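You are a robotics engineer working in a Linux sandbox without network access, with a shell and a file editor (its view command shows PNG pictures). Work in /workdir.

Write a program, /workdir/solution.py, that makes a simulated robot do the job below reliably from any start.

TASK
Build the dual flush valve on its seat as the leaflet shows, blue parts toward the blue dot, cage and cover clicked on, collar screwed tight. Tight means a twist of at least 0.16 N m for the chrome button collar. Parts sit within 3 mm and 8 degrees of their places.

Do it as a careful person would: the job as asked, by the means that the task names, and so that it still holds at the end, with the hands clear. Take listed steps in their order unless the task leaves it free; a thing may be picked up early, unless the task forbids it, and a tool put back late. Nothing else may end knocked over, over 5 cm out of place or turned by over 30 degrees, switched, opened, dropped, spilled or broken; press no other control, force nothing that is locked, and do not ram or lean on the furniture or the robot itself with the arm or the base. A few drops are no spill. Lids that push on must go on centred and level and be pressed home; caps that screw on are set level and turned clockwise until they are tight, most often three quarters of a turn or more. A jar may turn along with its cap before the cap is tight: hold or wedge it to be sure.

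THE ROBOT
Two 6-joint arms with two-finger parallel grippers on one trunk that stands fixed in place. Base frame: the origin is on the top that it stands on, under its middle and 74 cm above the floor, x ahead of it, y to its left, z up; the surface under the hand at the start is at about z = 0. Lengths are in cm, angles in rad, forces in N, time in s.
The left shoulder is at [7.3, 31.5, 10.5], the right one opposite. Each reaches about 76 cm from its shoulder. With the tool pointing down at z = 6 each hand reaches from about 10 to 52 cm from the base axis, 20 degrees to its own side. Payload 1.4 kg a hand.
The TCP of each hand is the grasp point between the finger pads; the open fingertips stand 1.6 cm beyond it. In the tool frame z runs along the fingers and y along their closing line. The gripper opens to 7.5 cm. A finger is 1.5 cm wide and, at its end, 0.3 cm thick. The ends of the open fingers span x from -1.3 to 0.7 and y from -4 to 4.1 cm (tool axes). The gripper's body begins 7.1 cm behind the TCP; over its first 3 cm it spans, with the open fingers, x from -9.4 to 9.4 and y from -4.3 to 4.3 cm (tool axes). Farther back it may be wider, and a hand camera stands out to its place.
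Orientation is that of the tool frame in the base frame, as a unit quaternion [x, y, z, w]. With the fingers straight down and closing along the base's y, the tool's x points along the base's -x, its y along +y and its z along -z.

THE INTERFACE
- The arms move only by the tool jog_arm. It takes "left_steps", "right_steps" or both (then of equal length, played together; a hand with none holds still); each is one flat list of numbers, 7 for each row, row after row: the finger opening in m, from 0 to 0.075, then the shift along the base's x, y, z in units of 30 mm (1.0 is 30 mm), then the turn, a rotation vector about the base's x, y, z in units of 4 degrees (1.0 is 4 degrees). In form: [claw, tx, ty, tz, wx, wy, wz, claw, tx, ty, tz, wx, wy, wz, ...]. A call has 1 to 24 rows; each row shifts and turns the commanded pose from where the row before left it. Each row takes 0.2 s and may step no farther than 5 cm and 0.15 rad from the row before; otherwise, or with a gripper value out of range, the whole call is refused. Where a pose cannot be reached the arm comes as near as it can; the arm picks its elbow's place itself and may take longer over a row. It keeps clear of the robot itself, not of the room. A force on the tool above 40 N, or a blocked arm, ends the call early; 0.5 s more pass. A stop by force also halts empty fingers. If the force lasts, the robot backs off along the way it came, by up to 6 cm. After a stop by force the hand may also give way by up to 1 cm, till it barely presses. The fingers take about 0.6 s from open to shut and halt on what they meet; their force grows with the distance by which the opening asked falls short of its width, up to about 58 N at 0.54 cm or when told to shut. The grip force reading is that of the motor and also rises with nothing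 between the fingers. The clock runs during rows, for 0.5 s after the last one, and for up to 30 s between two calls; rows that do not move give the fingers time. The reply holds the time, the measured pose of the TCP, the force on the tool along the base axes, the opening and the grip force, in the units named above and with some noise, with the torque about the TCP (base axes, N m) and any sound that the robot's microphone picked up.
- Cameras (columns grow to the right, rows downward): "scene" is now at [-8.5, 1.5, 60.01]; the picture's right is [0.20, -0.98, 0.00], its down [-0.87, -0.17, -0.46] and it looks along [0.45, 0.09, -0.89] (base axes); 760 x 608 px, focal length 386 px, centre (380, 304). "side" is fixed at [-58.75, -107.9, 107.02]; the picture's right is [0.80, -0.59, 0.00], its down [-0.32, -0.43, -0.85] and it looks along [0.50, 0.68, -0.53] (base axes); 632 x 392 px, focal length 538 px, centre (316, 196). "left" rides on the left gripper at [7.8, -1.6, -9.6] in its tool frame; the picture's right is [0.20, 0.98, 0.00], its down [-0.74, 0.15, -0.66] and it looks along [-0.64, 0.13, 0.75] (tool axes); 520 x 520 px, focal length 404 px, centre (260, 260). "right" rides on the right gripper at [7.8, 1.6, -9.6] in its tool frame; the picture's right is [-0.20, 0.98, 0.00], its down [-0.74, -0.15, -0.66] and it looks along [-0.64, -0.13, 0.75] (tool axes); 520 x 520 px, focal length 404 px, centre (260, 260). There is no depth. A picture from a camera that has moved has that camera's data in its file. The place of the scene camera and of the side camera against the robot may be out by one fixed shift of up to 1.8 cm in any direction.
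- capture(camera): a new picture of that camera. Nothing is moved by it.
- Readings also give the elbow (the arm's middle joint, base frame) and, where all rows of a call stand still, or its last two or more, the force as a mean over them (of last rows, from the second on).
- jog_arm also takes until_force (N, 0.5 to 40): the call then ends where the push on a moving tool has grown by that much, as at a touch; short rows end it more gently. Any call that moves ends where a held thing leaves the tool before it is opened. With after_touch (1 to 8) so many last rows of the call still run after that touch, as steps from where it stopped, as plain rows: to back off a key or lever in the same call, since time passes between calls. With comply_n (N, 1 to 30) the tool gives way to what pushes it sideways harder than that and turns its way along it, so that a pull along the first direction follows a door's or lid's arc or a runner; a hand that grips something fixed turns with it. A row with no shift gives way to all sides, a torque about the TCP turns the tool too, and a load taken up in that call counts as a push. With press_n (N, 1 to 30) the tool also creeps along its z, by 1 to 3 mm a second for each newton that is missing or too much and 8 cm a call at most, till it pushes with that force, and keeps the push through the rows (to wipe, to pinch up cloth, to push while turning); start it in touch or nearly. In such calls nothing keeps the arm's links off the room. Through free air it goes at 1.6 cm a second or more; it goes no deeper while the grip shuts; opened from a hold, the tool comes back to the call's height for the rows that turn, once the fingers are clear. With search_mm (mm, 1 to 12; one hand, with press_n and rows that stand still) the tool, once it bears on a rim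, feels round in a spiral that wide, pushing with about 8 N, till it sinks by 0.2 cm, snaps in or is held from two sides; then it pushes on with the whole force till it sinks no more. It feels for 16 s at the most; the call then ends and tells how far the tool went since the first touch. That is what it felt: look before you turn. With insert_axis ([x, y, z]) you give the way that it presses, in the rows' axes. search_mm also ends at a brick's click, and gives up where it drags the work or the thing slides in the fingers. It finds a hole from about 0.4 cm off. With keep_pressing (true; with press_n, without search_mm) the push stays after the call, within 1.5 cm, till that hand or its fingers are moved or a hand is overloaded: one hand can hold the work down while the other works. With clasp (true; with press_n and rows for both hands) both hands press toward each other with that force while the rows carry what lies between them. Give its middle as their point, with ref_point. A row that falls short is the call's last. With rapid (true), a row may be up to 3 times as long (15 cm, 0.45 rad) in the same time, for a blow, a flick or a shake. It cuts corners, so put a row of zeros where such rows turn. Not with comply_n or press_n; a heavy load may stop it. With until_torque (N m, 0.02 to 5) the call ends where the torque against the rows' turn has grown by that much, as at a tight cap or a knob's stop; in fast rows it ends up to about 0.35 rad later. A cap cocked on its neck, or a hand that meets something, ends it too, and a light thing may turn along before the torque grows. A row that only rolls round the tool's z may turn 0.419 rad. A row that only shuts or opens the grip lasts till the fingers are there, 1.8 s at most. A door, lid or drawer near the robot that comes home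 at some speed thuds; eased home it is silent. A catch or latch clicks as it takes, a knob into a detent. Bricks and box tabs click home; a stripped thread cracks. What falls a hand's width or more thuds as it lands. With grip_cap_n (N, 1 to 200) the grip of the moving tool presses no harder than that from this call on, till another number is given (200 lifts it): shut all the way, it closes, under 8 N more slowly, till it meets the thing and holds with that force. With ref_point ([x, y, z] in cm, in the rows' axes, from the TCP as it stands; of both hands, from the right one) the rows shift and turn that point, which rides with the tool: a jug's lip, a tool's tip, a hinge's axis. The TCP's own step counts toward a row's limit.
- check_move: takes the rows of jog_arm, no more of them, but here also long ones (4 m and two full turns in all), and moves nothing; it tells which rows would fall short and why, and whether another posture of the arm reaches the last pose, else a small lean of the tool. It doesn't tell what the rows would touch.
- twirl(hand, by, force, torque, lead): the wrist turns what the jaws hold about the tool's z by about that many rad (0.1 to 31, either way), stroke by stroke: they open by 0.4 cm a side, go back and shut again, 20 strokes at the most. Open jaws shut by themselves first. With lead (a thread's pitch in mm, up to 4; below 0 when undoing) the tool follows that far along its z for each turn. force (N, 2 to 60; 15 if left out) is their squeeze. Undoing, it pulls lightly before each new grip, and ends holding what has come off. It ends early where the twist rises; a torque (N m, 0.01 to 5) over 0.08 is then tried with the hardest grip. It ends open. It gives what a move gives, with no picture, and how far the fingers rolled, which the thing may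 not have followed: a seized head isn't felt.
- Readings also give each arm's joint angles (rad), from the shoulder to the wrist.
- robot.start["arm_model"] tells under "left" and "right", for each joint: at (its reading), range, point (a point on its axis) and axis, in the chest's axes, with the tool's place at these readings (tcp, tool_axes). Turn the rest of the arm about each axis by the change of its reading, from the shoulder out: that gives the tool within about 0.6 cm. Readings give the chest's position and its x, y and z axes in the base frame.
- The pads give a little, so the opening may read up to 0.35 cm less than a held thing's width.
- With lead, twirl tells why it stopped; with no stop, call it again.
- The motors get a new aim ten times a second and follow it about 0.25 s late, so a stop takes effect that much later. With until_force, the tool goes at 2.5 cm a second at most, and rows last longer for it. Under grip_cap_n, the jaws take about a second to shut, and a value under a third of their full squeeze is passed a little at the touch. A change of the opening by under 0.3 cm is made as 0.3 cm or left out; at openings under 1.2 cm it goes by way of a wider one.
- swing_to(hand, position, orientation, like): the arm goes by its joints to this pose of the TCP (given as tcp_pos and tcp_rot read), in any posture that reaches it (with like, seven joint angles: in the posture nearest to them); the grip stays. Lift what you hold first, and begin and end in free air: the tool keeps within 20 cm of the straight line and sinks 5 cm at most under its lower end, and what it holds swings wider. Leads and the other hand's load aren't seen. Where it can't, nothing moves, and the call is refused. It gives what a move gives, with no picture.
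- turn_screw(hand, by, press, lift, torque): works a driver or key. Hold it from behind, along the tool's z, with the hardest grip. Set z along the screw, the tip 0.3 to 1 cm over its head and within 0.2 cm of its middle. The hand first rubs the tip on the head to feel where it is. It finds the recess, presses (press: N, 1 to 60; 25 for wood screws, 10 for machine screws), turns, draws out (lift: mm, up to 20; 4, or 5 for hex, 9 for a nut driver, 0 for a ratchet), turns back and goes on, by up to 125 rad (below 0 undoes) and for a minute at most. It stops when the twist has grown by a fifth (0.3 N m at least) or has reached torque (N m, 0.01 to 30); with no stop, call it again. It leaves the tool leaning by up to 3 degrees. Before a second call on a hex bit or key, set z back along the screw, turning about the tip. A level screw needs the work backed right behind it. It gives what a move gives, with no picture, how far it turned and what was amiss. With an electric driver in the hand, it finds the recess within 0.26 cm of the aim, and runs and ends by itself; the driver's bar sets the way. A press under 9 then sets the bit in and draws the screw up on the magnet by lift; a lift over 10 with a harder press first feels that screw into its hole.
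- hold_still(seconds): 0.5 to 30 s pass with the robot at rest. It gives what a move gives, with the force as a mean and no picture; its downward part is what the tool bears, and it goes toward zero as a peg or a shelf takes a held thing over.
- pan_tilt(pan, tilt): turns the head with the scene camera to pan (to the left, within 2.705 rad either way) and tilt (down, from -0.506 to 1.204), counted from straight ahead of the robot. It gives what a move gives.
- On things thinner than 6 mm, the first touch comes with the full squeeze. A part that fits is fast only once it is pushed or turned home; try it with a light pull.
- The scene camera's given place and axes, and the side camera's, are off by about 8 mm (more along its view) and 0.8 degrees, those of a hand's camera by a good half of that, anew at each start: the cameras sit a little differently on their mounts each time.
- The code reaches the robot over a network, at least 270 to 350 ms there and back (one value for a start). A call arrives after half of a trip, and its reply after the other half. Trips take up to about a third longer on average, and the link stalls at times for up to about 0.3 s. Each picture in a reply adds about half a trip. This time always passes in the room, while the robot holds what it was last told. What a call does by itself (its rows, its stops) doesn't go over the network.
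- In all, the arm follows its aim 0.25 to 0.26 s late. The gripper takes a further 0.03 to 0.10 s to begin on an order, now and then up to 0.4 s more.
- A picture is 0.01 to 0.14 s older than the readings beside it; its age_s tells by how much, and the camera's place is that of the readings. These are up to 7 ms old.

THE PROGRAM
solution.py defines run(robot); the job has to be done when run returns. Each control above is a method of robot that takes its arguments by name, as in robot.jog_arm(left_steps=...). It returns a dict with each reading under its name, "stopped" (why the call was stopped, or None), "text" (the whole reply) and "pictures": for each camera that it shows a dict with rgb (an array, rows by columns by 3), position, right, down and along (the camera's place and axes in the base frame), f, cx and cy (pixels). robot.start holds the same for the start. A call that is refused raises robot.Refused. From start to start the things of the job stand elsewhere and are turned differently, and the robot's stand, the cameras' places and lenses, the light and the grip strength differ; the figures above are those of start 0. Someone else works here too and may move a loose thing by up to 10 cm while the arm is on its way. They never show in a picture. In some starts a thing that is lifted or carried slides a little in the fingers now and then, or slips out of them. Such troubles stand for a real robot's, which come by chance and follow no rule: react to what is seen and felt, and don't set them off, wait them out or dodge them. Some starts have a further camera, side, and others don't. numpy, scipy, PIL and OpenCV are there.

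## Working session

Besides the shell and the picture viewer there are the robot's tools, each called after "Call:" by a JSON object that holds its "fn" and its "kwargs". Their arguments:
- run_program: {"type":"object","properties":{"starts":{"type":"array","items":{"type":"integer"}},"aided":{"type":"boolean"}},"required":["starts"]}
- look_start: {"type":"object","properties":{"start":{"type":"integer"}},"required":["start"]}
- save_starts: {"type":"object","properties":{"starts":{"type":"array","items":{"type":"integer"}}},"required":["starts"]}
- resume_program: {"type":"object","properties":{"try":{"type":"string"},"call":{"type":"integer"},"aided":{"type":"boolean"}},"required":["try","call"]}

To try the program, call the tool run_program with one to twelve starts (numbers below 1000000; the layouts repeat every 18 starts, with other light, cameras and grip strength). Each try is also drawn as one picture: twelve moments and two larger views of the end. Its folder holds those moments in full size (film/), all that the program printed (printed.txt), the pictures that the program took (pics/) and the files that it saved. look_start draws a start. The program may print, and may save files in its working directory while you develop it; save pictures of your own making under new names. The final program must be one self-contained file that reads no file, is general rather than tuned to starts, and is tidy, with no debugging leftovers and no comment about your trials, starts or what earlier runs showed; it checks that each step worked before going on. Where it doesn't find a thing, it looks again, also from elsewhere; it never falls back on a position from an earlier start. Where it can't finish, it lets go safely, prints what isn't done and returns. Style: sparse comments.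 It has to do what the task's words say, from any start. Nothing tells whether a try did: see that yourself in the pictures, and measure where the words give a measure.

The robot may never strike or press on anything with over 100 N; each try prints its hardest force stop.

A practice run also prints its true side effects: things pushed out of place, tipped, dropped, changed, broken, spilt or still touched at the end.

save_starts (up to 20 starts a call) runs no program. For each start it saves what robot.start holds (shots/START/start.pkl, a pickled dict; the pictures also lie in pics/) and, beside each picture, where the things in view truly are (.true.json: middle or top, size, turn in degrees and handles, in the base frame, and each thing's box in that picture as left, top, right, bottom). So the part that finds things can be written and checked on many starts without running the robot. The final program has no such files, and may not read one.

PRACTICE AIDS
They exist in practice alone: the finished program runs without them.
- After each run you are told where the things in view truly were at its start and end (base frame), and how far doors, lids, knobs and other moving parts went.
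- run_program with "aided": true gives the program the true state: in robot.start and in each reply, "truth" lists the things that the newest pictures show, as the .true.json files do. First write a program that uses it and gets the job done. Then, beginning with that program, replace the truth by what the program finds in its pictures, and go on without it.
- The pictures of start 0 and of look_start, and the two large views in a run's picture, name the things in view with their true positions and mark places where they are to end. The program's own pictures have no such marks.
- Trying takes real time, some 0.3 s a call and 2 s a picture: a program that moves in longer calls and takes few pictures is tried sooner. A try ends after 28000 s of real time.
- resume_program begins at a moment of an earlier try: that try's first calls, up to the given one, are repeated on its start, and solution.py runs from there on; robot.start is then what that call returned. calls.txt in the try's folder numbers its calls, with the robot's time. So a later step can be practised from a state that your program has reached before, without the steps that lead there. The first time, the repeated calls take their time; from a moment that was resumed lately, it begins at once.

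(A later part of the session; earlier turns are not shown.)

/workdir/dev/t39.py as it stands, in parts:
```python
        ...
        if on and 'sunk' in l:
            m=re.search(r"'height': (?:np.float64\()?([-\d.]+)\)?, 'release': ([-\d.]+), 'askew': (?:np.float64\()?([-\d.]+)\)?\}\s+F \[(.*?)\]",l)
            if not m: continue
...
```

```bash
cd /workdir; for r in 054_start86 054_start94 060_start5082 060_start5012 060_start5094 060_start5041; do echo "#### $r"; awk '/===== blue button/{p=1} p' runs/$r/log.txt | grep -v "settle\|search\|reach\|gripped\|inspect\|  sink" | sed "s/np.float64//g; s/array//g; s/ M \[[^]]*\]//; s/ base .* grip/ grip/; s/ local.*//" | cut -c1-150; done
```

```text
#### 054_start86
[462] ===== blue button 893s
[477] held blue button own 0.70/95 0.51/17 grip [-0.1 -0.1 0.0mm 0.2 -0.0 0.2deg]
[477]   hover blue button [2.2 0.8 15.0mm -0.2 -1.0 -0.6deg]
[482] held blue button own 0.65/96 0.53/17 grip [-0.0 -0.1 0.0mm 0.2 -0.0 0.2deg]
[482]   hover blue button [1.4 0.9 -1.6mm -0.2 -0.3 -0.1deg]
[488] held blue button own 0.64/96 0.48/17 grip [-0.0 0.0 0.0mm 0.0 0.0 0.0deg]
[488]   hover blue button [0.3 -0.1 -0.2mm 0.2 -0.4 0.1deg]
[489]   sunk {'height': 0.18, 'release': 0.15, 'askew': 0.0}  F [2.41 0.   1.4 ] w 4.05
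[494] placed blue button own 0.71/98 0.30/25 base 0.45/115 0.64/92
[494]   result blue button [0.4 -1.1 0.9mm 1.7 -0.6 0.8deg]
[494] ===== green button 932s
[494] plan green button left cost 0.6+3.4 tilt 20 tcp z 3.22 at [16.66 -2.77  0.  ]  []
[509] held green button own 0.56/57 0.45/40 grip [0.1 0.0 -0.0mm -0.1 0.2 -0.2deg]
[509]   hover green button [-0.2 6.6 11.6mm 0.4 0.0 0.7deg]
[512] held green button own 0.52/65 0.37/30 grip [-0.1 -0.0 0.1mm 0.2 -0.1 0.0deg]
[512]   hover green button [0.8 -0.4 -0.8mm -0.2 0.2 -0.7deg]
[514] held green button own 0.53/65 0.35/30 grip [0.0 -0.0 -0.0mm 0.0 -0.0 -0.0deg]
[514]   hover green button [0.1 -9.4 12.7mm -0.2 0.2 -0.5deg]
[519] held green button own 0.54/67 0.65/27 grip [-0.0 -0.0 0.0mm -0.0 -0.0 -0.2deg]
[519]   hover green button [-0.8 -1.0 0.4mm 0.2 -0.1 0.8deg]
[524] held green button own 0.57/66 0.65/26 grip [0.0 -0.0 0.0mm -0.0 0.0 -0.0deg]
[524]   hover green button [-0.3 0.1 -0.2mm 0.0 0.2 0.2deg]
[528] held green button own 0.54/69 0.53/31 grip [0.0 -0.0 -0.0mm 0.0 -0.0 -0.0deg]
[528]   sunk {'height': 0.82, 'release': 0.9, 'askew': 0.34}  F [ 1.21 -1.78  3.53] w 1.89
[533] placed green button own 0.62/53 0.50/28 base 0.76/157 0.54/52
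[533]   result green button [-2.1 0.0 0.4mm -2.9 -4.7 -7.3deg]
[538]   tapped {} [1.4 -3.5 0.9mm -1.1 -1.4 -0.5deg] F [ 2.63 -1.12  4.45] w 0.0
[544] placed green button own 0.56/55 0.56/28 base 0.77/157 0.57/52
[544]   result green button [-0.1 -0.8 0.3mm -1.0 1.9 -6.8deg]
[546] placed blue button own 0.69/59 0.63/29 base 0.77/158 0.57/52
[546]   result blue button [0.1 -0.8 0.3mm 1.8 -0.7 -7.0deg]
[550] end 1013s
#### 054_start94
[491] ===== blue button 905s
[491] plan blue button left cost 5.5+5.8 tilt -5 tcp z 2.61 at [10.35 20.66  0.  ]  [(([13., 53.]), (1.0))]
[503]    REPLY stopped in row 13 (left hand): the held thing left the tool; the commanded pose is now the measured one ['stopped in row 13 (left hand)
[503] TROUBLE the left arm stopped short (the blue button slipped out)
[514] plan blue button left cost 0.6+1.2 tilt 20 tcp z 3.22 at [13.8  53.68  0.64]  []
[526] held blue button own 0.54/78 0.39/39 grip [0.0 0.0 -0.0mm -0.1 0.1 -0.1deg]
[526]   hover blue button [-3.3 -0.0 14.1mm 0.1 0.4 -0.0deg]
[533] held blue button own 0.51/86 0.43/38 grip [-0.0 0.0 0.0mm 0.0 0.0 -0.0deg]
[533]   hover blue button [0.1 1.1 0.4mm -0.1 0.0 0.3deg]
[537] held blue button own 0.51/88 0.36/39 grip [-0.1 0.0 0.1mm 0.1 0.0 0.0deg]
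[537]   hover blue button [0.1 0.4 -0.6mm 0.2 0.1 0.1deg]
[539]   sunk {'height': -0.01, 'release': 0.0, 'askew': 0.0}  F [ 0.96 -1.51  4.42] w 1.89
[544] placed blue button own 0.65/73 0.58/48 base 0.71/150 0.52/53
[544]   result blue button [-0.9 -1.3 0.5mm 4.0 -0.6 0.7deg]
[544] ===== green button 977s
[544] plan green button left cost 0.7+3.7 tilt 25 tcp z 3.21 at [15.25 -9.53  0.  ]  []
[559] held green button own 0.43/54 0.52/35 grip [0.0 -0.0 -0.0mm 0.1 -0.2 -0.4deg]
[559]   hover green button [-1.4 6.9 10.4mm -0.7 0.9 0.7deg]
[563] SLIP green button 0.39 -> 0.41 [-0.1 0.1 0.2mm 0.0 0.1 -0.0deg]
[563] held green button own 0.39/60 0.51/27 grip [-0.0 -0.0 -0.0mm 0.1 -0.1 -0.0deg]
[563]   hover green button [-0.5 0.7 -0.6mm -0.0 -0.1 0.2deg]
[565] held green button own 0.38/60 0.52/27 grip [0.0 -0.0 0.0mm 0.1 0.1 0.0deg]
[565]   hover green button [-0.9 -8.3 12.9mm -0.3 -0.2 0.3deg]
[572] held green button own 0.48/61 0.66/25 grip [0.1 -0.0 -0.1mm 0.0 0.1 -0.1deg]
[572]   hover green button [-1.3 -1.2 -0.4mm 0.2 0.2 -0.2deg]
[580] held green button own 0.47/63 0.64/25 grip [-0.0 -0.0 0.0mm 0.0 0.0 0.1deg]
[580]   hover green button [0.1 -0.1 -0.9mm -0.2 -0.2 -0.7deg]
[584] held green button own 0.40/65 0.61/27 grip [0.1 0.0 -0.1mm -0.2 -0.0 -0.3deg]
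[584]   sunk {'height': 0.91, 'release': 0.9, 'askew': 0.63}  F [-1.69 -1.03  7.06] w 1.92
[588] VIEW [0.39, 0.58] [-2.1 -0.9 -1.0mm 0.3 0.3 -0.2deg]
[588] held green button own 0.39/59 0.55/30 grip [-0.0 -0.0 -0.0mm 0.0 -0.1 -0.1deg]
[588]   hover green button [1.9 1.8 10.0mm -5.7 -2.2 -1.7deg]
[594] held green button own 0.56/61 0.53/24 grip [0.0 -0.0 0.0mm 0.0 0.1 0.0deg]
[594]   hover green button [-3.1 4.3 5.8mm 0.8 1.3 -0.1deg]
[605] held green button own 0.49/64 0.63/25 grip [-0.1 -0.0 -0.1mm -0.0 -0.4 -0.3deg]
[605]   hover green button [-0.2 0.6 -0.3mm 0.0 -0.2 0.1deg]
[609] held green button own 0.41/64 0.61/25 grip [0.0 0.0 -0.0mm -0.2 0.0 -0.2deg]
[609]   sunk {'height': 0.93, 'release': 0.9, 'askew': 0.55}  F [-1.7  -1.67  7.02] w 1.89
[614] placed green button own 0.66/59 0.43/33 base 0.72/141 0.52/44
[614]   result green button [-2.8 1.4 6.7mm -19.5 -23.6 -3.4deg]
[619]   tapped {} [1.9 -0.8 -6.4mm -0.4 -0.9 -0.1deg] F [ 1.53 -1.61  3.27] w 0.0
[625] placed green button own 0.58/51 0.47/25 base 0.72/134 0.53/44
[625]   result green button [-0.4 0.6 -0.2mm -5.4 -2.4 -1.6deg]
[627] placed blue button own 0.60/59 0.71/29 base 0.70/135 0.54/44
[627]   result blue button [0.4 -0.3 0.5mm -0.9 1.0 -7.7deg]
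[631] end 1118s
#### 060_start5082
[448] ===== blue button 815s
[448] plan blue button left cost 0.0+5.5 tilt -0 tcp z 2.62 at [26.66 43.23  0.  ]  [(([18., 11.]), (1.0))]
[459] SLIP blue button 0.16 -> 0.16 [0.7 -0.1 1.2mm 0.7 0.1 -0.8deg]
[462]   set down {} [-1.4 -0.7 0.7mm -0.0 0.5 -0.3deg] F [-0.42  0.2   2.39] w 1.92
[465] plan blue button left cost 0.8+0.6 tilt 20 tcp z 3.22 at [18.14 10.64  0.  ]  []
[478] VIEW [0.24, 0.61] [-2.5 0.8 -1.4mm 0.3 0.9 -0.1deg]
[478] held blue button own 0.58/70 0.53/47 grip [0.1 0.0 -0.0mm -0.1 0.3 -0.1deg]
[478]   hover blue button [-3.0 0.7 19.3mm 1.0 1.2 0.3deg]
[484] held blue button own 0.58/69 0.65/43 grip [0.0 0.0 -0.0mm -0.1 0.1 -0.0deg]
[484]   hover blue button [1.7 -0.2 2.3mm 0.0 -0.3 0.4deg]
[487] held blue button own 0.59/71 0.57/43 grip [0.1 -0.0 -0.1mm 0.0 0.3 0.0deg]
[487]   hover blue button [-0.3 -0.2 -0.1mm 0.3 0.2 0.1deg]
[489]   sunk {'height': -0.03, 'release': 0.0, 'askew': 0.0}  F [1.12 0.09 4.28] w 1.89
[494] placed blue button own 0.66/70 0.72/54 base 0.74/169 0.57/61
[494]   result blue button [-0.4 -0.9 0.3mm 3.6 0.5 -0.7deg]
[494] ===== green button 880s
[494] plan green button left cost 0.0+8.0 tilt -0 tcp z 2.62 at [9.39 1.12 0.  ]  [(([18., 13.]), (1.0))]
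[506] SLIP green button 0.14 -> 0.14 [-0.1 0.1 0.9mm -0.9 -1.1 -0.2deg]
[509]   set down {} [0.7 -0.3 2.2mm 0.4 0.5 0.2deg] F [ 0.19 -0.13  2.73] w 1.92
[512] plan green button left cost 0.8+3.1 tilt 20 tcp z 3.22 at [17.81 12.72  0.  ]  []
[525] held green button own 0.54/58 0.58/38 grip [0.2 -0.0 0.0mm 0.0 0.6 -0.4deg]
[525]   hover green button [-1.4 8.7 11.0mm -1.0 0.3 0.9deg]
[529] held green button own 0.52/67 0.65/32 grip [0.1 -0.1 -0.2mm 0.1 -0.0 0.3deg]
[529]   hover green button [-0.3 -0.3 -0.4mm 0.1 0.2 -1.0deg]
[531] held green button own 0.53/67 0.64/32 grip [0.1 0.0 -0.2mm -0.1 0.1 0.0deg]
[531]   hover green button [-0.6 -9.3 13.1mm 0.1 0.2 -1.0deg]
[534] held green button own 0.55/64 0.66/30 grip [0.1 0.0 -0.0mm -0.1 0.4 -0.2deg]
[534]   hover green button [0.1 -1.3 -0.4mm 0.2 -0.2 0.9deg]
[537] held green button own 0.57/62 0.71/30 grip [0.1 0.0 -0.1mm -0.1 0.1 -0.2deg]
[537]   hover green button [-0.3 0.8 1.0mm -0.1 0.1 0.8deg]
[541] held green button own 0.58/66 0.54/32 grip [0.1 0.0 0.0mm 0.0 0.2 -0.1deg]
[541]   sunk {'height': 0.85, 'release': 0.9, 'askew': 0.25}  F [ 0.11 -1.2   4.5 ] w 1.92
[546] placed green button own 0.64/56 0.61/30 base 0.78/153 0.61/53
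[546]   result green button [-1.9 -0.3 -0.0mm -2.0 -2.7 -6.2deg]
[548] placed blue button own 0.61/56 0.82/33 base 0.79/154 0.61/53
[548]   result blue button [-0.2 -0.2 0.2mm 1.5 0.4 -4.3deg]
[551] end 964s
#### 060_start5012
[450] ===== blue button 865s
[450] plan blue button left cost 0.0+5.9 tilt 5 tcp z 2.62 at [37.59 47.83  0.  ]  [(([35., 46.]), (1.0))]
[463]   set down {} [-1.4 -0.1 1.8mm -0.5 0.0 -0.1deg] F [-0.08  0.07  2.63] w 1.93
[466] plan blue button left cost 0.8+0.9 tilt 20 tcp z 3.22 at [34.88 46.15  0.  ]  []
[481] held blue button own 0.52/71 0.21/40 grip [-0.1 0.1 0.2mm -0.1 -0.1 -0.0deg]
[481]   hover blue button [-1.7 -1.1 27.8mm -0.1 1.2 -1.0deg]
[492] held blue button own 0.61/87 0.43/38 grip [0.0 0.0 0.0mm -0.0 0.2 -0.0deg]
[492]   hover blue button [0.9 0.1 -3.5mm 0.3 0.1 0.6deg]
[495] held blue button own 0.58/84 0.38/37 grip [0.0 0.0 -0.1mm -0.0 0.1 0.0deg]
[495]   hover blue button [0.1 0.7 0.9mm -0.2 -0.4 -0.2deg]
[496]   sunk {'height': 0.69, 'release': 0.0, 'askew': 0.0}  F [ 1.7  -1.57  2.64] w 1.93
[501] placed blue button own 0.67/80 0.60/48 base 0.64/155 0.44/56
[501]   result blue button [-0.2 -1.4 0.1mm 7.2 1.4 0.5deg]
[501] ===== green button 931s
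[501] plan green button right cost 2.6+8.7 tilt -30 tcp z 2.50 at [ 52.66 -17.43   0.  ]  [(([ 17., -13.]), (1.0))]
[511] SLIP green button 0.26 -> 0.26 [2.3 -0.1 1.1mm -0.5 -1.9 0.6deg]
[514]   set down {} [-0.9 0.4 2.8mm 0.2 1.2 -0.3deg] F [ 0.39 -0.08  2.21] w 4.06
[517] plan green button left cost 0.7+3.4 tilt 20 tcp z 3.22 at [ 16.68 -12.84   0.  ]  []
[533] VIEW [0.21, 0.57] [-0.5 -0.2 -2.5mm 0.7 1.1 -0.2deg]
[533] held green button own 0.55/59 0.32/41 grip [0.0 -0.0 -0.0mm 0.1 -0.1 -0.2deg]
[533]   hover green button [-2.6 7.3 8.4mm -0.5 2.0 1.3deg]
[536] held green button own 0.49/62 0.37/30 grip [-0.0 0.0 0.0mm 0.0 0.1 0.1deg]
[536]   hover green button [2.4 -1.7 1.3mm -0.3 -0.2 -0.1deg]
[539] held green button own 0.52/62 0.40/31 grip [0.1 -0.1 -0.1mm 0.1 0.2 0.2deg]
[539]   hover green button [0.4 -0.7 -0.3mm -0.0 -0.1 0.2deg]
[541] held green button own 0.51/63 0.42/31 grip [-0.0 -0.1 0.0mm 0.2 0.1 0.2deg]
[541]   hover green button [0.2 -9.6 13.2mm -0.1 -0.2 0.2deg]
[551] held green button own 0.57/65 0.54/30 grip [-0.0 -0.0 0.1mm 0.0 0.1 -0.2deg]
[551]   hover green button [-0.2 -0.8 -0.2mm -0.1 -0.1 0.3deg]
[554] held green button own 0.60/65 0.49/29 grip [-0.1 0.0 0.2mm 0.1 0.1 0.1deg]
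[554]   hover green button [-0.6 -0.2 -0.0mm -0.0 0.4 -0.2deg]
[558] held green button own 0.51/69 0.51/26 grip [0.1 -0.0 -0.2mm -0.1 0.1 0.0deg]
[558]   sunk {'height': 0.99, 'release': 0.9, 'askew': 0.54}  F [-1.04 -1.55  7.18] w 1.93
[563] placed green button own 0.55/53 0.41/27 base 0.60/159 0.42/55
[563]   result green button [0.9 0.6 -0.5mm -3.8 -0.3 -0.7deg]
[565] placed blue button own 0.49/76 0.64/30 base 0.61/160 0.38/55
[565]   result blue button [-0.0 1.2 -0.1mm 0.1 0.6 -2.5deg]
[569] end 1049s
#### 060_start5094
[447] ===== blue button 839s
[459] held blue button own 0.60/116 0.40/38 grip [0.1 -0.1 -0.2mm 0.0 -0.0 0.1deg]
[459]   hover blue button [-0.3 0.4 15.1mm 2.7 0.6 -0.3deg]
[470] held blue button own 0.65/109 0.48/36 grip [0.1 -0.0 -0.1mm 0.0 0.0 0.1deg]
[470]   hover blue button [0.6 0.4 -0.4mm -0.4 -0.6 -0.9deg]
[476] held blue button own 0.62/109 0.42/37 grip [0.0 -0.0 -0.1mm -0.0 -0.0 0.0deg]
[476]   hover blue button [-0.1 -0.1 0.4mm 0.0 0.0 0.1deg]
[478]   sunk {'height': -0.11, 'release': 0.0, 'askew': 0.0}  F [1.55 0.08 5.26] w 3.94
[483] placed blue button own 0.60/84 0.62/41 base 0.62/46 0.61/59
[483]   result blue button [0.3 -1.1 -0.1mm 5.8 -0.3 0.4deg]
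[483] ===== green button 880s
[483] plan green button left cost 0.7+3.3 tilt 20 tcp z 3.22 at [33.33 -0.37  0.  ]  []
[498] held green button own 0.52/57 0.47/39 grip [0.2 -0.1 -0.1mm 0.1 0.3 -0.2deg]
[498]   hover green button [1.9 10.0 12.4mm -0.5 0.6 1.9deg]
[501] held green button own 0.49/64 0.42/33 grip [0.0 -0.1 0.0mm 0.2 0.1 0.1deg]
[501]   hover green button [1.1 -0.2 0.1mm -0.0 0.1 -0.0deg]
[503] held green button own 0.49/64 0.42/34 grip [0.1 -0.0 -0.0mm 0.0 0.1 0.1deg]
[503]   hover green button [1.1 -9.1 13.5mm -0.1 0.0 -0.0deg]
[507] held green button own 0.56/63 0.54/27 grip [0.1 0.0 -0.1mm -0.1 0.1 -0.1deg]
[507]   hover green button [-0.2 -0.7 0.3mm 0.1 0.4 0.4deg]
[511] held green button own 0.53/68 0.48/34 grip [0.1 -0.0 -0.1mm -0.0 0.1 -0.1deg]
[511]   sunk {'height': 0.87, 'release': 0.9, 'askew': 0.33}  F [ 0.52 -2.17  5.45] w 1.91
[516] placed green button own 0.61/55 0.48/32 base 0.68/154 0.55/54
[516]   result green button [-1.9 -0.6 -0.1mm -2.6 -1.8 -4.5deg]
[518] placed blue button own 0.62/61 0.68/24 base 0.68/154 0.54/54
[518]   result blue button [-0.3 -0.9 0.2mm 1.3 -0.3 -4.4deg]
[522] end 937s
#### 060_start5041
[455] ===== blue button 841s
[455] plan blue button left cost 0.1+6.0 tilt -0 tcp z 2.62 at [30.12 26.99  0.  ]  [(([23., 11.]), (1.0))]
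[474]   set down {} [-1.3 0.9 1.1mm 0.4 0.9 0.1deg] F [ 0.26 -0.2   2.79] w 1.93
[477] plan blue button right cost 0.7+1.2 tilt 25 tcp z 3.21 at [22.64 11.58  0.  ]  []
[491] held blue button own 0.46/62 0.53/34 grip [0.0 0.0 -0.1mm -0.1 -0.1 0.2deg]
[491]   hover blue button [0.5 4.0 22.8mm 0.3 -1.7 -0.2deg]
[497] held blue button own 0.51/74 0.59/31 grip [0.1 0.0 -0.1mm -0.0 0.1 0.1deg]
[497]   hover blue button [0.3 -1.3 0.3mm 0.3 1.7 -0.6deg]
[500] held blue button own 0.49/73 0.59/32 grip [0.2 0.0 -0.1mm 0.0 0.8 -0.1deg]
[500]   hover blue button [0.3 0.1 -0.3mm 0.1 0.7 0.2deg]
[502]   sunk {'height': -0.06, 'release': 0.0, 'askew': 0.0}  F [1.89 2.19 4.04] w 1.91
[507] placed blue button own 0.65/78 0.59/33 base 0.74/152 0.51/45
[507]   result blue button [-0.4 -1.1 0.5mm 4.3 -2.1 1.4deg]
[507] ===== green button 900s
[507] plan green button right cost 0.8+3.5 tilt 20 tcp z 3.22 at [ 39.04 -44.9    0.  ]  []
[520] held green button own 0.57/80 0.48/42 grip [-0.1 0.1 -0.1mm -0.2 -1.2 -0.6deg]
[520]   hover green button [2.0 10.1 8.2mm -0.2 -0.2 1.2deg]
[523] held green button own 0.62/84 0.52/40 grip [0.0 0.0 -0.1mm -0.0 -0.0 -0.0deg]
[523]   hover green button [-0.4 -0.6 -2.1mm -0.3 0.3 0.1deg]
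[525] held green button own 0.61/85 0.51/40 grip [0.0 0.0 -0.1mm 0.0 -0.1 -0.0deg]
[525]   hover green button [-0.4 -9.6 11.3mm -0.4 0.2 0.1deg]
[530] held green button own 0.59/89 0.68/28 grip [-0.0 -0.0 0.0mm 0.1 -0.0 -0.0deg]
[530]   hover green button [0.8 -0.6 -0.4mm -0.9 -0.1 0.1deg]
[534] held green button own 0.61/87 0.63/29 grip [0.0 0.0 -0.1mm -0.0 0.0 0.1deg]
[534]   hover green button [-0.2 0.5 1.8mm 0.6 0.1 -0.0deg]
[538] held green button own 0.62/80 0.74/25 grip [-0.1 -0.0 0.0mm 0.0 -0.3 -0.0deg]
[538]   sunk {'height': 0.62, 'release': 0.75, 'askew': 0.08}  F [1.27 0.38 5.57] w 1.89
[543] placed green button own 0.68/90 0.77/30 base 0.77/119 0.56/53
[543]   result green button [0.4 0.3 0.4mm -2.4 1.5 1.3deg]
[545] placed blue button own 0.66/74 0.47/27 base 0.76/119 0.56/53
[545]   result blue button [0.3 -0.3 -0.1mm 2.3 -0.5 -0.5deg]
[549] end 955s
```

```bash
cd /workdir; ls; wc -l src/*.py; cat dev/build.py
```

```text
dev
pics
runs
shots
solution.py
src
src_046
src_047
src_050
src_052
src_052b
src_053
src_054
start0
v
   115 src/a_geom.py
   158 src/b_shape.py
   234 src/c_parts.py
   243 src/d_fit.py
   118 src/e_kin.py
   295 src/f_find.py
   231 src/g_arm.py
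   150 src/h_world.py
   354 src/i_look.py
   270 src/j_plan.py
   449 src/k_job.py
  2617 total
"""build.py [final] [RESUME=run,call] [STOP=part] [EXTRA=file]"""
import glob,sys,re
src=''.join(open(f).read().rstrip('\n')+'\n\n\n' for f in sorted(glob.glob('/workdir/src/*.py'))).rstrip('\n')+'\n'
a=dict(x.split('=') for x in sys.argv[1:] if '=' in x)
if 'final' in sys.argv:
    src=''.join(l for l in src.splitlines(True) if not l.strip().startswith('note('))
else:
    d=open('/workdir/dev/debug.py').read()
    if 'RESUME' in a: r,c=a['RESUME'].split(','); d=d.replace('RESUME = None',f'RESUME = ("{r}", {c})')
    if 'STOP' in a: d=d.replace('STOP = None',f'STOP = "{a["STOP"]}"')
    if 'FORGET' in a: d=d.replace('FORGET = None',f'FORGET = "{a["FORGET"]}"')
    src+=d
    if 'EXTRA' in a: src+='\n'+open(a['EXTRA']).read()
open('/workdir/solution.py','w').write(src); compile(src,'s','exec'); print(len(src.splitlines()),'lines')
```

```bash
cd /workdir; cat src/k_job.py | head -520
```

```text
# ---------------------------------------------------------------- the job

class Job(Planner):
    """upset: the valve needs a look after a mishap at it. threaded: the collar must not be lifted any more."""

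    upset = threaded = False

    def pick(self, part):
        """Takes the part; gives the step that says how to go on."""
        middle = shift(*part.shape.middle)
        for attempt in range(4):
            step = self.plan(part) or self.make_room(part)
            arm, part.T = step.arm, step.T
            self.back_off(arm)
            arm.span, arm.opening = step.span, step.opening
            part.failed.append((arm, step.T @ step.G))
            self.go(arm, inverse(arm.side, step.T @ step.G @ shift(z=-LOOK)))
            self.inspect(self.hand_view(arm), part)
            moved = gap(step.T @ middle, part.T @ middle)
            if norm(moved[:3]) < 1.5 and norm(moved[3:]) < 10 * DEG:
                break
            if attempt and norm(moved[:3]) < 1 and abs(moved[5]) < 10 * DEG and norm(moved[3:]) < 25 * DEG:
                # It has only rolled, which the jaws need not follow.
                level = nudge(step.T @ middle, moved * [1, 1, 0.5, 0, 0, 1]) @ inv(middle)
                step = step._replace(G=inv(part.T) @ level @ step.G)
                break
            part.failed.pop()
        else:
            raise Trouble(f"the {part.name} does not stay in one place")
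        arm.reach(part.T @ step.G)
        if part in self.rods and abs(part.T[2, 2]) < 0.3:
            arm.sink(0.7, force=1.5)
        self.grasp(arm, part, step.G)
        self.lift(arm)
        return step

    def grasp(self, arm, part, G, slack=0.25):
        """Shuts the jaws on the part, and backs off if they close to the wrong width."""
        opening = arm.opening
        arm.jaws(0, part.squeeze)
        note("gripped", arm=arm)
        if not max(arm.span - (0.68 if part.name == "washer" else 0.45), 0.2) < arm.width < arm.span + slack:
            empty = arm.width < 0.2
            arm.jaws(opening)
            arm.slide(arm.aimed @ shift(z=-LOOK))
            if empty and not self.other(arm).held:
                part.miss()
            raise Trouble(f"the jaws did not close on the {part.name}")
        part.searches = 0
        arm.held, arm.grip, arm.match = part, inv(arm.T) @ part.T, 1.0
        arm.grip[1, 3] -= move(arm.grip, move(G, (0, 0, 1.0)))[1]

    def make_room(self, part):
        """For a part that no usual grasp will take: measures it and its neighbours from close by and plans again."""
        view = self.close_view(part.middle())
        if view:
            self.inspect(view, part)
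            for thing in self.standing(part, self.leaflet):
                if thing.doubt > 0.2 and norm(thing.middle() - part.middle()) < 14:
                    score, T = track([view], thing.shape, thing.T, self.standing(thing), spread((0.6, 0.6, 0.4), 4), 25)
                    if score > 0.4:
                        thing.T, thing.doubt = T, 0.1
        step = view and (self.plan(part) or self.rescue(part))
        if not step:
            part.miss()
            raise Trouble(f"no grasp brings the {part.name} to its place")
        return step

    def hand_over(self, giver, _=None):
        """Passes the held part to the other hand, which fits it; puts it down elsewhere if that cannot be done."""
        part, taker = giver.held, self.other(giver)
        with suppress(Trouble):
            self.fit_held(giver, [self.hand_view(giver)])
        meeting = self.meeting(giver, part, inv(giver.grip), giver.span)
        if meeting is None:
            return self.put_away(giver)
        giving, taking, T, goal = meeting
        giver.grip, G = inv(giving) @ T, inv(T) @ taking
        self.park(taker)
        self.go(giver, inverse(giver.side, giving))
        taker.span = float(part.widths(G))
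        taker.opening = opening_for(taker.span)
        self.go(taker, inverse(taker.side, taking @ shift(z=-LOOK)), meet=True)
        view = self.hand_view(taker)
        score, part.T = track([view], part.shape, giver.T @ giver.grip, self.standing(), spread(0.8, 5), 40)
        note("inspect", part=part, score=score, T=part.T, view=view, bodies=self.standing(), was=giver.T @ giver.grip)
        if score < 0.2:
            raise Trouble(f"the {part.name} is not to be seen in the other hand")
        taker.reach(part.T @ G)
        self.grasp(taker, part, G, slack=0.9)
        giver.held = None
        giver.jaws(giver.span + 1.0)
        giver.slide(giver.aimed @ shift(z=-LOOK))
        self.park(giver)
        self.fit_part(taker, goal)

    def lift(self, arm):
        """Raises the held part a little, and far enough to draw it off the valve."""
        part, T = arm.held, arm.T @ arm.grip
        arm.rise(max(part.home()[2, 3] + part.clear + HOVER - T[2, 3], 0.5) if part.over_home(T) else 3.0)

    def set_down(self, arm, T):
        part = arm.held
        self.go(arm, inverse(arm.side, shift(z=3) @ T @ inv(arm.grip)))
        with suppress(Trouble):
            self.fit_held(arm, [self.hand_view(arm)])
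        arm.slide(shift(z=2.8) @ T @ inv(arm.grip))
        arm.slide(shift(z=1.5) @ T @ inv(arm.grip), 0.5)
        arm.sink(2.6, force=2)
        part.failed = []
        note("set down", arm=arm, miss=gap(T, arm.T @ arm.grip))
        part.T, part.doubt = part.at_rest(arm.T @ arm.grip), 0.2
        arm.jaws(arm.span + 0.9)
        arm.held = None
        arm.slide(arm.aimed @ shift(z=-1))
        arm.opening = opening_for(arm.span)
        arm.slide(arm.aimed @ shift(z=1 - LOOK))

    def line_up(self, arm, watchers, home, height, within, approach=0.6 * UP):
        """Holds the part over its home at about this height; gives the true height and the way down."""
        part = arm.held
        for attempt in range(6):
            local = self.sight_held(arm, watchers)
            goal = (part.spun_like(home, part.T) if part.turns == 0 else home) @ shift(z=height)
            note("hover", part=part, off=gap(goal, part.T))
            near = abs(part.T[2, 3] - goal[2, 3]) < 0.5
            if attempt and near and part.misses_by(part.T, goal) < within * (1.2 + 0.15 * attempt + 2 * (attempt > 3)):
                return move(inv(home), part.T[:3, 3])[2], -(local @ home)[:3, 2]
            if not arm.settle(local @ goal, within, approach):
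                approach = approach + 0.45 * unit(approach * [1, 1, 0])
        raise Trouble(f"the {part.name} cannot be lined up")

    def screw(self, arm, down):
        """Turns the collar clockwise, stroke by stroke, in a grip that slips before the cage can be levered off."""
        part, first = arm.held, arm.T
        axis, wide = pose(turn_onto(UP, -down), (first @ arm.grip)[:3, 3]), arm.span + 1.4

        def joints(angle, turned):
            return inverse(arm.side, axis @ pose(rz(angle)) @ shift(z=-PITCH * turned / (2 * PI)) @ inv(axis) @ first)

        def swing_back(angle):
            arm.jaws(wide)
            arm.swing(list(joints(np.linspace(at, angle, 4)[1:], turned)))
            return angle

        arm.jaws(wide)
        arm.held, self.threaded = None, True
        self.park(self.other(arm))
        angles = np.arange(-90, 91, 3) * DEG
        q = joints(angles, 5 * PI)
        blocked = angles[(margin(q) < 0.08) | (self.room(arm, q, wide, [part], other=True) < 0.15)]
        low, high = blocked[blocked < 0].max(initial=-PI / 2) + 3 * DEG, blocked[blocked > 0].min(initial=PI / 2) - 3 * DEG
        at, turned, twists = 0.0, 0.0, []
        while len(twists) < 5:
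            if turned > 10 * PI or high - low < 15 * DEG:
                raise Trouble("the collar does not turn tight")
            at = swing_back(high)
            arm.jaws(0, 10)
            while at > low + DEG and len(twists) < 5:
                arm.squeeze = 14 if twists else 10
                by = np.arange(1.5 * DEG, min(at - low + DEG, (7 if twists else 25) * DEG), 1.5 * DEG)
                arm.follow(joints(at - by, turned + by), force=3)
                at, turned = at - by[-1], turned + by[-1]
                twists = twists + [arm.torque[2]] if np.mean(twists[-2:] + [arm.torque[2]]) > 0.17 else []
                note("turn", arm=arm, turned=round(turned / DEG), miss=gap(arm.aimed, arm.T))
            arm.target = arm.q
            arm.press(0)
        swing_back(0.0)

    def click(self, arm, needed):
        """Presses ever harder till this many catches are shut."""
        for force in (8, 14, 20, 26, 32, 37, 42):
            if self.robot.clicks < needed and may_press(arm.side, arm.target, force):
                arm.press(force)
                note("pressed", arm=arm, force=force, miss=gap(arm.aimed, arm.T))

    def insert(self, arm, goal, watchers):
        """Lowers the held part into its place till the fingers must let go; gives the height left and the way down."""
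        part = arm.held
        home, hover, approach = part.base.T @ goal, part.entry + HOVER, 0.6 * UP
        if part.beside():
            # A lone button leans over its twin's place, so the twin comes in aslant and nudges it upright.
            hover, approach = part.entry + 0.35, home[:3, :3] @ (0.9, 0, 1.35)
            self.line_up(arm, watchers, pose(p=approach) @ home, hover, 0.2)
        elif part.clear > part.entry and not part.twin:
            height, down = self.line_up(arm, watchers, home, part.clear + HOVER, 0.15)
            arm.sink(height - hover - 0.4, down)
        for attempt in range(3):
            height, down = self.line_up(arm, watchers, home, hover, 0.06, approach)
            release = self.release_height(arm, part.spun_like(home, part.T))
            enough = 1.0 if part.twin else max(release + 0.2, part.entry - GUIDED, 0.75 if part.name == "collar" else 0.5)
            height -= arm.sink(height - release + 0.4 * (release == 0 or part.beside()), down)
            askew = 0.0
            if height > enough:
                arm.sink(1.0, down, force=5, search_mm=3)
            if height > enough or part.beside():
                self.sight_held(arm, watchers, SLIPS[:1])
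                height = max(move(inv(home), part.T[:3, 3])[2], 0)
                askew = part.misses_by(part.T, part.spun_like(home, part.T) @ shift(z=height))
            note("sunk", arm=arm, height=round(float(height), 2), release=float(release), askew=round(askew, 2))
            if height < enough and askew < 0.6:
                return height, down
            arm.press(0)
            arm.rise(max(hover + approach[2] - height, 1.0))
        raise Trouble(f"the {part.name} does not go into its place")

    def fit_part(self, arm, goal):
        part = arm.held
        home = part.base.T @ goal
        heights = np.r_[part.clear + HOVER + np.array([1.5, 0.8, 0]), part.clear / 2, 0]
        sweep = inverse(arm.side, home @ shift(z=heights) @ inv(arm.grip))
        sweep = sweep[(margin(sweep) > 0.08) | (np.arange(5) > 1)]
        self.upset = True
        self.go(arm, sweep[0])
        watchers = self.watch(arm, move(home, UP * (part.entry + part.clear) / 2.5), sweep)
        height, down = self.insert(arm, goal, watchers)
        part.T, part.doubt = home, 0.0
        if part.push:
            arm.held = None
            self.click(arm, self.catches() + 1)
        arm.press(0)
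        if part.name == "collar":
            self.screw(arm, down)
            watchers = []
        self.let_go(arm)
        self.back_off(arm, max(part.entry + HOVER, 2.5) - height)
        self.verify([arm] + watchers, part)
        if part.beside():
            self.verify([arm] + watchers, part.twin)
        self.upset = False

    def let_go(self, arm):
        """Opens the jaws as wide as there is room for, so that they drag nothing along as they rise."""
        openings = np.minimum(arm.span + np.array([0.7, 1.1, 1.5, 2.0]), 7.5)
        rooms = np.array([self.room(arm, inverse(arm.side, shift(z=[0, 0.7, 1.5, 2.5]) @ arm.T), w).min() for w in openings])
        arm.jaws(openings[np.minimum.accumulate(rooms) >= min(rooms[0] - 0.02, 0.25)].max())
        arm.held = None

    def catches(self):
        return sum(part.fitted and part.push > 0 for part in self.parts)

    def tap(self, arm, part, local):
        """Pushes the high side of a part that has stuck on its way down with the shut fingertips."""
        top = move(local @ part.T, part.shape.points[part.shape.points[:, 2] > part.shape.points[:, 2].max() - 0.02])
        high, lookout = top[top[:, 2].argmax()], arm.aimed
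        spot = high + (top.mean(0) - high) * min(0.5 / norm(top.mean(0) - high), 1)
        tool = pose(lookout[:3, :3], spot) @ shift(-0.2, 0, -1.6)
        above = shift(z=max(lookout[2, 3] - tool[2, 3], 2.0)) @ tool
        if self.room(arm, inverse(arm.side, np.array([above, tool])), 0.0, [part], other=True).min() > -0.1:
            arm.slide(shift(z=above[2, 3] - lookout[2, 3]) @ lookout)
            arm.jaws(0, 20)
            arm.slide(above, 0.7, free=True)
            arm.run_in(shift(z=0.6) @ tool, 0.6 * UP)
            arm.sink(2.8, force=4)
            note("tapped", arm=arm, miss=gap(tool, arm.T))
            arm.press(0)
            arm.rise(above[2, 3] - arm.T[2, 3])
            arm.jaws(opening_for(arm.span))
            arm.slide(lookout, free=True)

    def verify(self, arms, part):
        """Looks whether a part that was let go sits in its place, and taps it home if it has stuck."""
        part.fitted = False
        for attempt in range(3):
            seen, local = self.sight_placed(arms, part)
            if part.push and self.robot.clicks > self.catches() and (seen < 0.25 or part.off_home() > 1):
                part.T = part.spun_like(part.home(), part.T)
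            elif seen < 0.25:
                part.lose(part.home()[:3, 3], fell=True)
                raise Trouble(f"the {part.name} is not on the valve")
            if part.off_home() < (0.45 if part.name == "washer" and attempt < 2 else 1):
                return part.accept()
            if attempt == 2 or part.firm:
                break
            self.tap(arms[0], part, local)
        raise Trouble(f"the {part.name} does not sit right")

    def review(self, part):
        """After a mishap at the valve: looks whether the part lies on it, and whether the unfastened parts are still in place."""
        arms = self.surround(move(self.seat.T, UP * max(0.6 * part.home()[2, 3], 3)))
        if part.T is None or part.over_home(part.T):
            score, T = self.sight_stray(arms, part)
            if score > 0.36:
                part.T, part.doubt = part.spun_like(T, part.home()), 0.1
                if part.off_home() < 0.8 and part.name != "collar":
                    part.accept()
            elif part.T is not None:
                part.lose(part.middle(), fell=True)
        if part.T is not None and part.over_home(part.T) and part.firm:
            return
        for other in [p for p in self.parts if p.fitted and p is not part][::-1]:
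            if other.firm:
                break
            if not any(p.fitted and p.base is other for p in self.parts):
                other.fitted = False
                if self.sight_placed(arms, other)[0] < 0.25:
                    other.lose(other.home()[:3, 3], fell=True)
                    return self.review(other)
                if other.off_home() < 1.3:
                    other.accept()

    def take_hold(self, part, push=0):
        """Shuts a hand on a part that is on the valve, fit to push it this hard; gives the arm."""
        G = grasps(part)[0]
        costs, spins = (np.array(a) for a in zip(*(self.goal_costs(arm, part, G, push) for arm in self.arms)))
        a, g = np.unravel_index(costs.argmin(), costs.shape)
        arm, tool = self.arms[a], part.home() @ spins[a, g] @ G[g]
        self.back_off(arm)
        arm.span, arm.opening = part.across, part.across + 1.3
        self.go(arm, inverse(arm.side, shift(z=4) @ tool))
        view = self.valve_views([arm], part)[0][0]
        tool = arm.T @ arm.mount @ inv(view.T) @ tool
        arm.slide(tool, 0.5, free=True)
        arm.jaws(0, 10 + push)
        arm.target, arm.grip = arm.q, inv(G[g])
        return arm

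    def click_again(self):
        """Takes the valve by its topmost firm part, stands it upright if it leans, and presses it down."""
        part = [p for p in self.parts if p.fitted and p.firm][-1]
        arm = self.take_hold(part, push=38)
        upright = part.spun_like(part.home(), arm.T @ arm.grip) @ inv(arm.grip)
        if norm(gap(arm.T, upright)[:2]) > 0.4:
            arm.slide(upright, 0.2)
        self.click(arm, self.catches())
        arm.press(0)
        self.let_go(arm)
        self.back_off(arm, 3)

    def tighten_again(self, collar):
        collar.T = collar.home()
        arm = self.take_hold(collar)
        arm.held = collar
        self.screw(arm, -UP)
        self.let_go(arm)
        self.back_off(arm, 2.5)
        self.verify([arm], collar)

    def put_away(self, arm):
        """Sets the held part down on the table: at rest if the grip allows it, else as low as it will go."""
        part = arm.held
        poses = self.stops(part)[0]
        costs, spins = self.table_costs(arm, part, poses, inv(arm.grip)[None], False)
        for k in np.argsort(costs[:, 0])[:30]:
            cost, spin = self.table_costs(arm, part, poses[k:k + 1], inv(arm.grip)[None], True)
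            if cost[0, 0] < np.inf:
                return self.set_down(arm, poses[k] @ spin[0, 0])
        heading, tilt = (g.ravel() * DEG for g in np.meshgrid(np.arange(0, 360, 20), np.arange(-30, 46, 15)))
        tools = tool_pose(poses[::len(poses) // 14 + 1, None, :3, 3] * [1, 1, 0], heading, tilt).reshape(-1, 4, 4)
        tools[:, 2, 3] = np.maximum(-move(tools @ arm.grip, part.shape.points)[..., 2].min(1), 2.2)
        q = inverse(arm.side, np.array([tools, shift(z=3) @ tools, tools @ shift(z=-LOOK)]))
        costs = strain(q).max(0) + move(tools @ arm.grip, part.shape.middle)[:, 2]
        costs[self.room(arm, q[0], opening_for(arm.span)) < 0.2] = np.inf
        if costs.min() == np.inf:
            raise Trouble(f"no place to set the {part.name} down")
        self.set_down(arm, tools[costs.argmin()] @ arm.grip)
        part.lose(part.middle(), fell=True)

    def free_hands(self):
        """Backs both hands away from whatever they touch and empties them."""
        for arm in self.arms:
            for _ in range(3):
                try:
                    if arm.held and arm.held.guided(arm.T @ arm.grip):
                        arm.held.T, arm.held = arm.T @ arm.grip, None
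                    if arm.held:
                        self.lift(arm)
                        self.put_away(arm)
                    else:
                        arm.jaws(arm.opening or arm.width + 0.7)
                        self.back_off(arm)
                    break
                except MISHAPS as mishap:
                    print(f"While freeing the {arm.name} hand: {mishap}")
                    note("trouble", what=mishap)

    def persist(self, step, what, tries=8):
        """Repeats a step till it reports that it is done, starting afresh after each mishap."""
        for _ in range(4 * tries):
            try:
                if step():
                    return
            except MISHAPS as mishap:
                print(f"Trying again: {mishap}")
                note("trouble", what=mishap)
                self.free_hands()
                tries -= 1
                if not tries:
                    break
        raise Trouble(f"gave up on {what}")

    def advance(self, last):
        """Takes the first part that is not fitted one step nearer to its place; tells whether all up to last are fitted."""
        due = self.parts[:self.parts.index(last) + 1]
        part = next((p for p in due if not p.fitted), last)
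        if any(arm.held for arm in self.arms):
            raise Trouble("a hand is not free")
        if part.fitted:
            pass
        elif part.name == "collar" and self.threaded:
            self.tighten_again(part)
        elif self.upset:
            self.review(part)
            self.upset = False
        elif part.T is None:
            part.searches += 1
            near = self.seat.T[:3, 3] if part.last_seen is None else part.last_seen
            self.search([part], near, looks=6 if part.searches == 1 else 40, patience=6 * part.searches)
            if part.T is None:
                part.lose(part.last_seen, fell=True)
                self.upset = True
                raise Trouble(f"the {part.name} was not found")
        else:
            step = self.pick(part)
            getattr(self, step.then)(step.arm, step.goal)
        for _ in range(2):
            if part.fitted and self.robot.clicks < self.catches():
                self.click_again()
        if part.fitted and part.push and self.robot.clicks < self.catches():
            raise Trouble(f"the {part.name} does not click on")
        return all(p.fitted for p in due)

    def withdraw(self):
        """Lowers and lets go of whatever is still held, and takes both hands away."""
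        for arm in self.arms:
            if arm.held:
                arm.sink(30, force=2)
                arm.jaws(arm.span + 0.9)
                arm.held = None
                self.back_off(arm, 3)
        for arm in self.arms:
            self.park(arm)
        return True


def run(robot):
    job = Job(robot)
    try:
        job.persist(job.survey, "the survey of the table", 3)
        for part in job.parts:
            note("begin", job=job, part=part)
            job.persist(lambda: job.advance(part), f"the {part.name}")
        print("The valve is built" + (", but a catch may be open." if job.robot.clicks < job.catches() else "."))
    except Trouble as trouble:
        print(f"Stopped: {trouble}. Not fitted: {', '.join(p.name for p in job.parts if not p.fitted) or 'nothing'}.")
    try:
        job.persist(job.withdraw, "parking the arms", 3)
    except Trouble as trouble:
        print(f"Stopped: {trouble}.")
```

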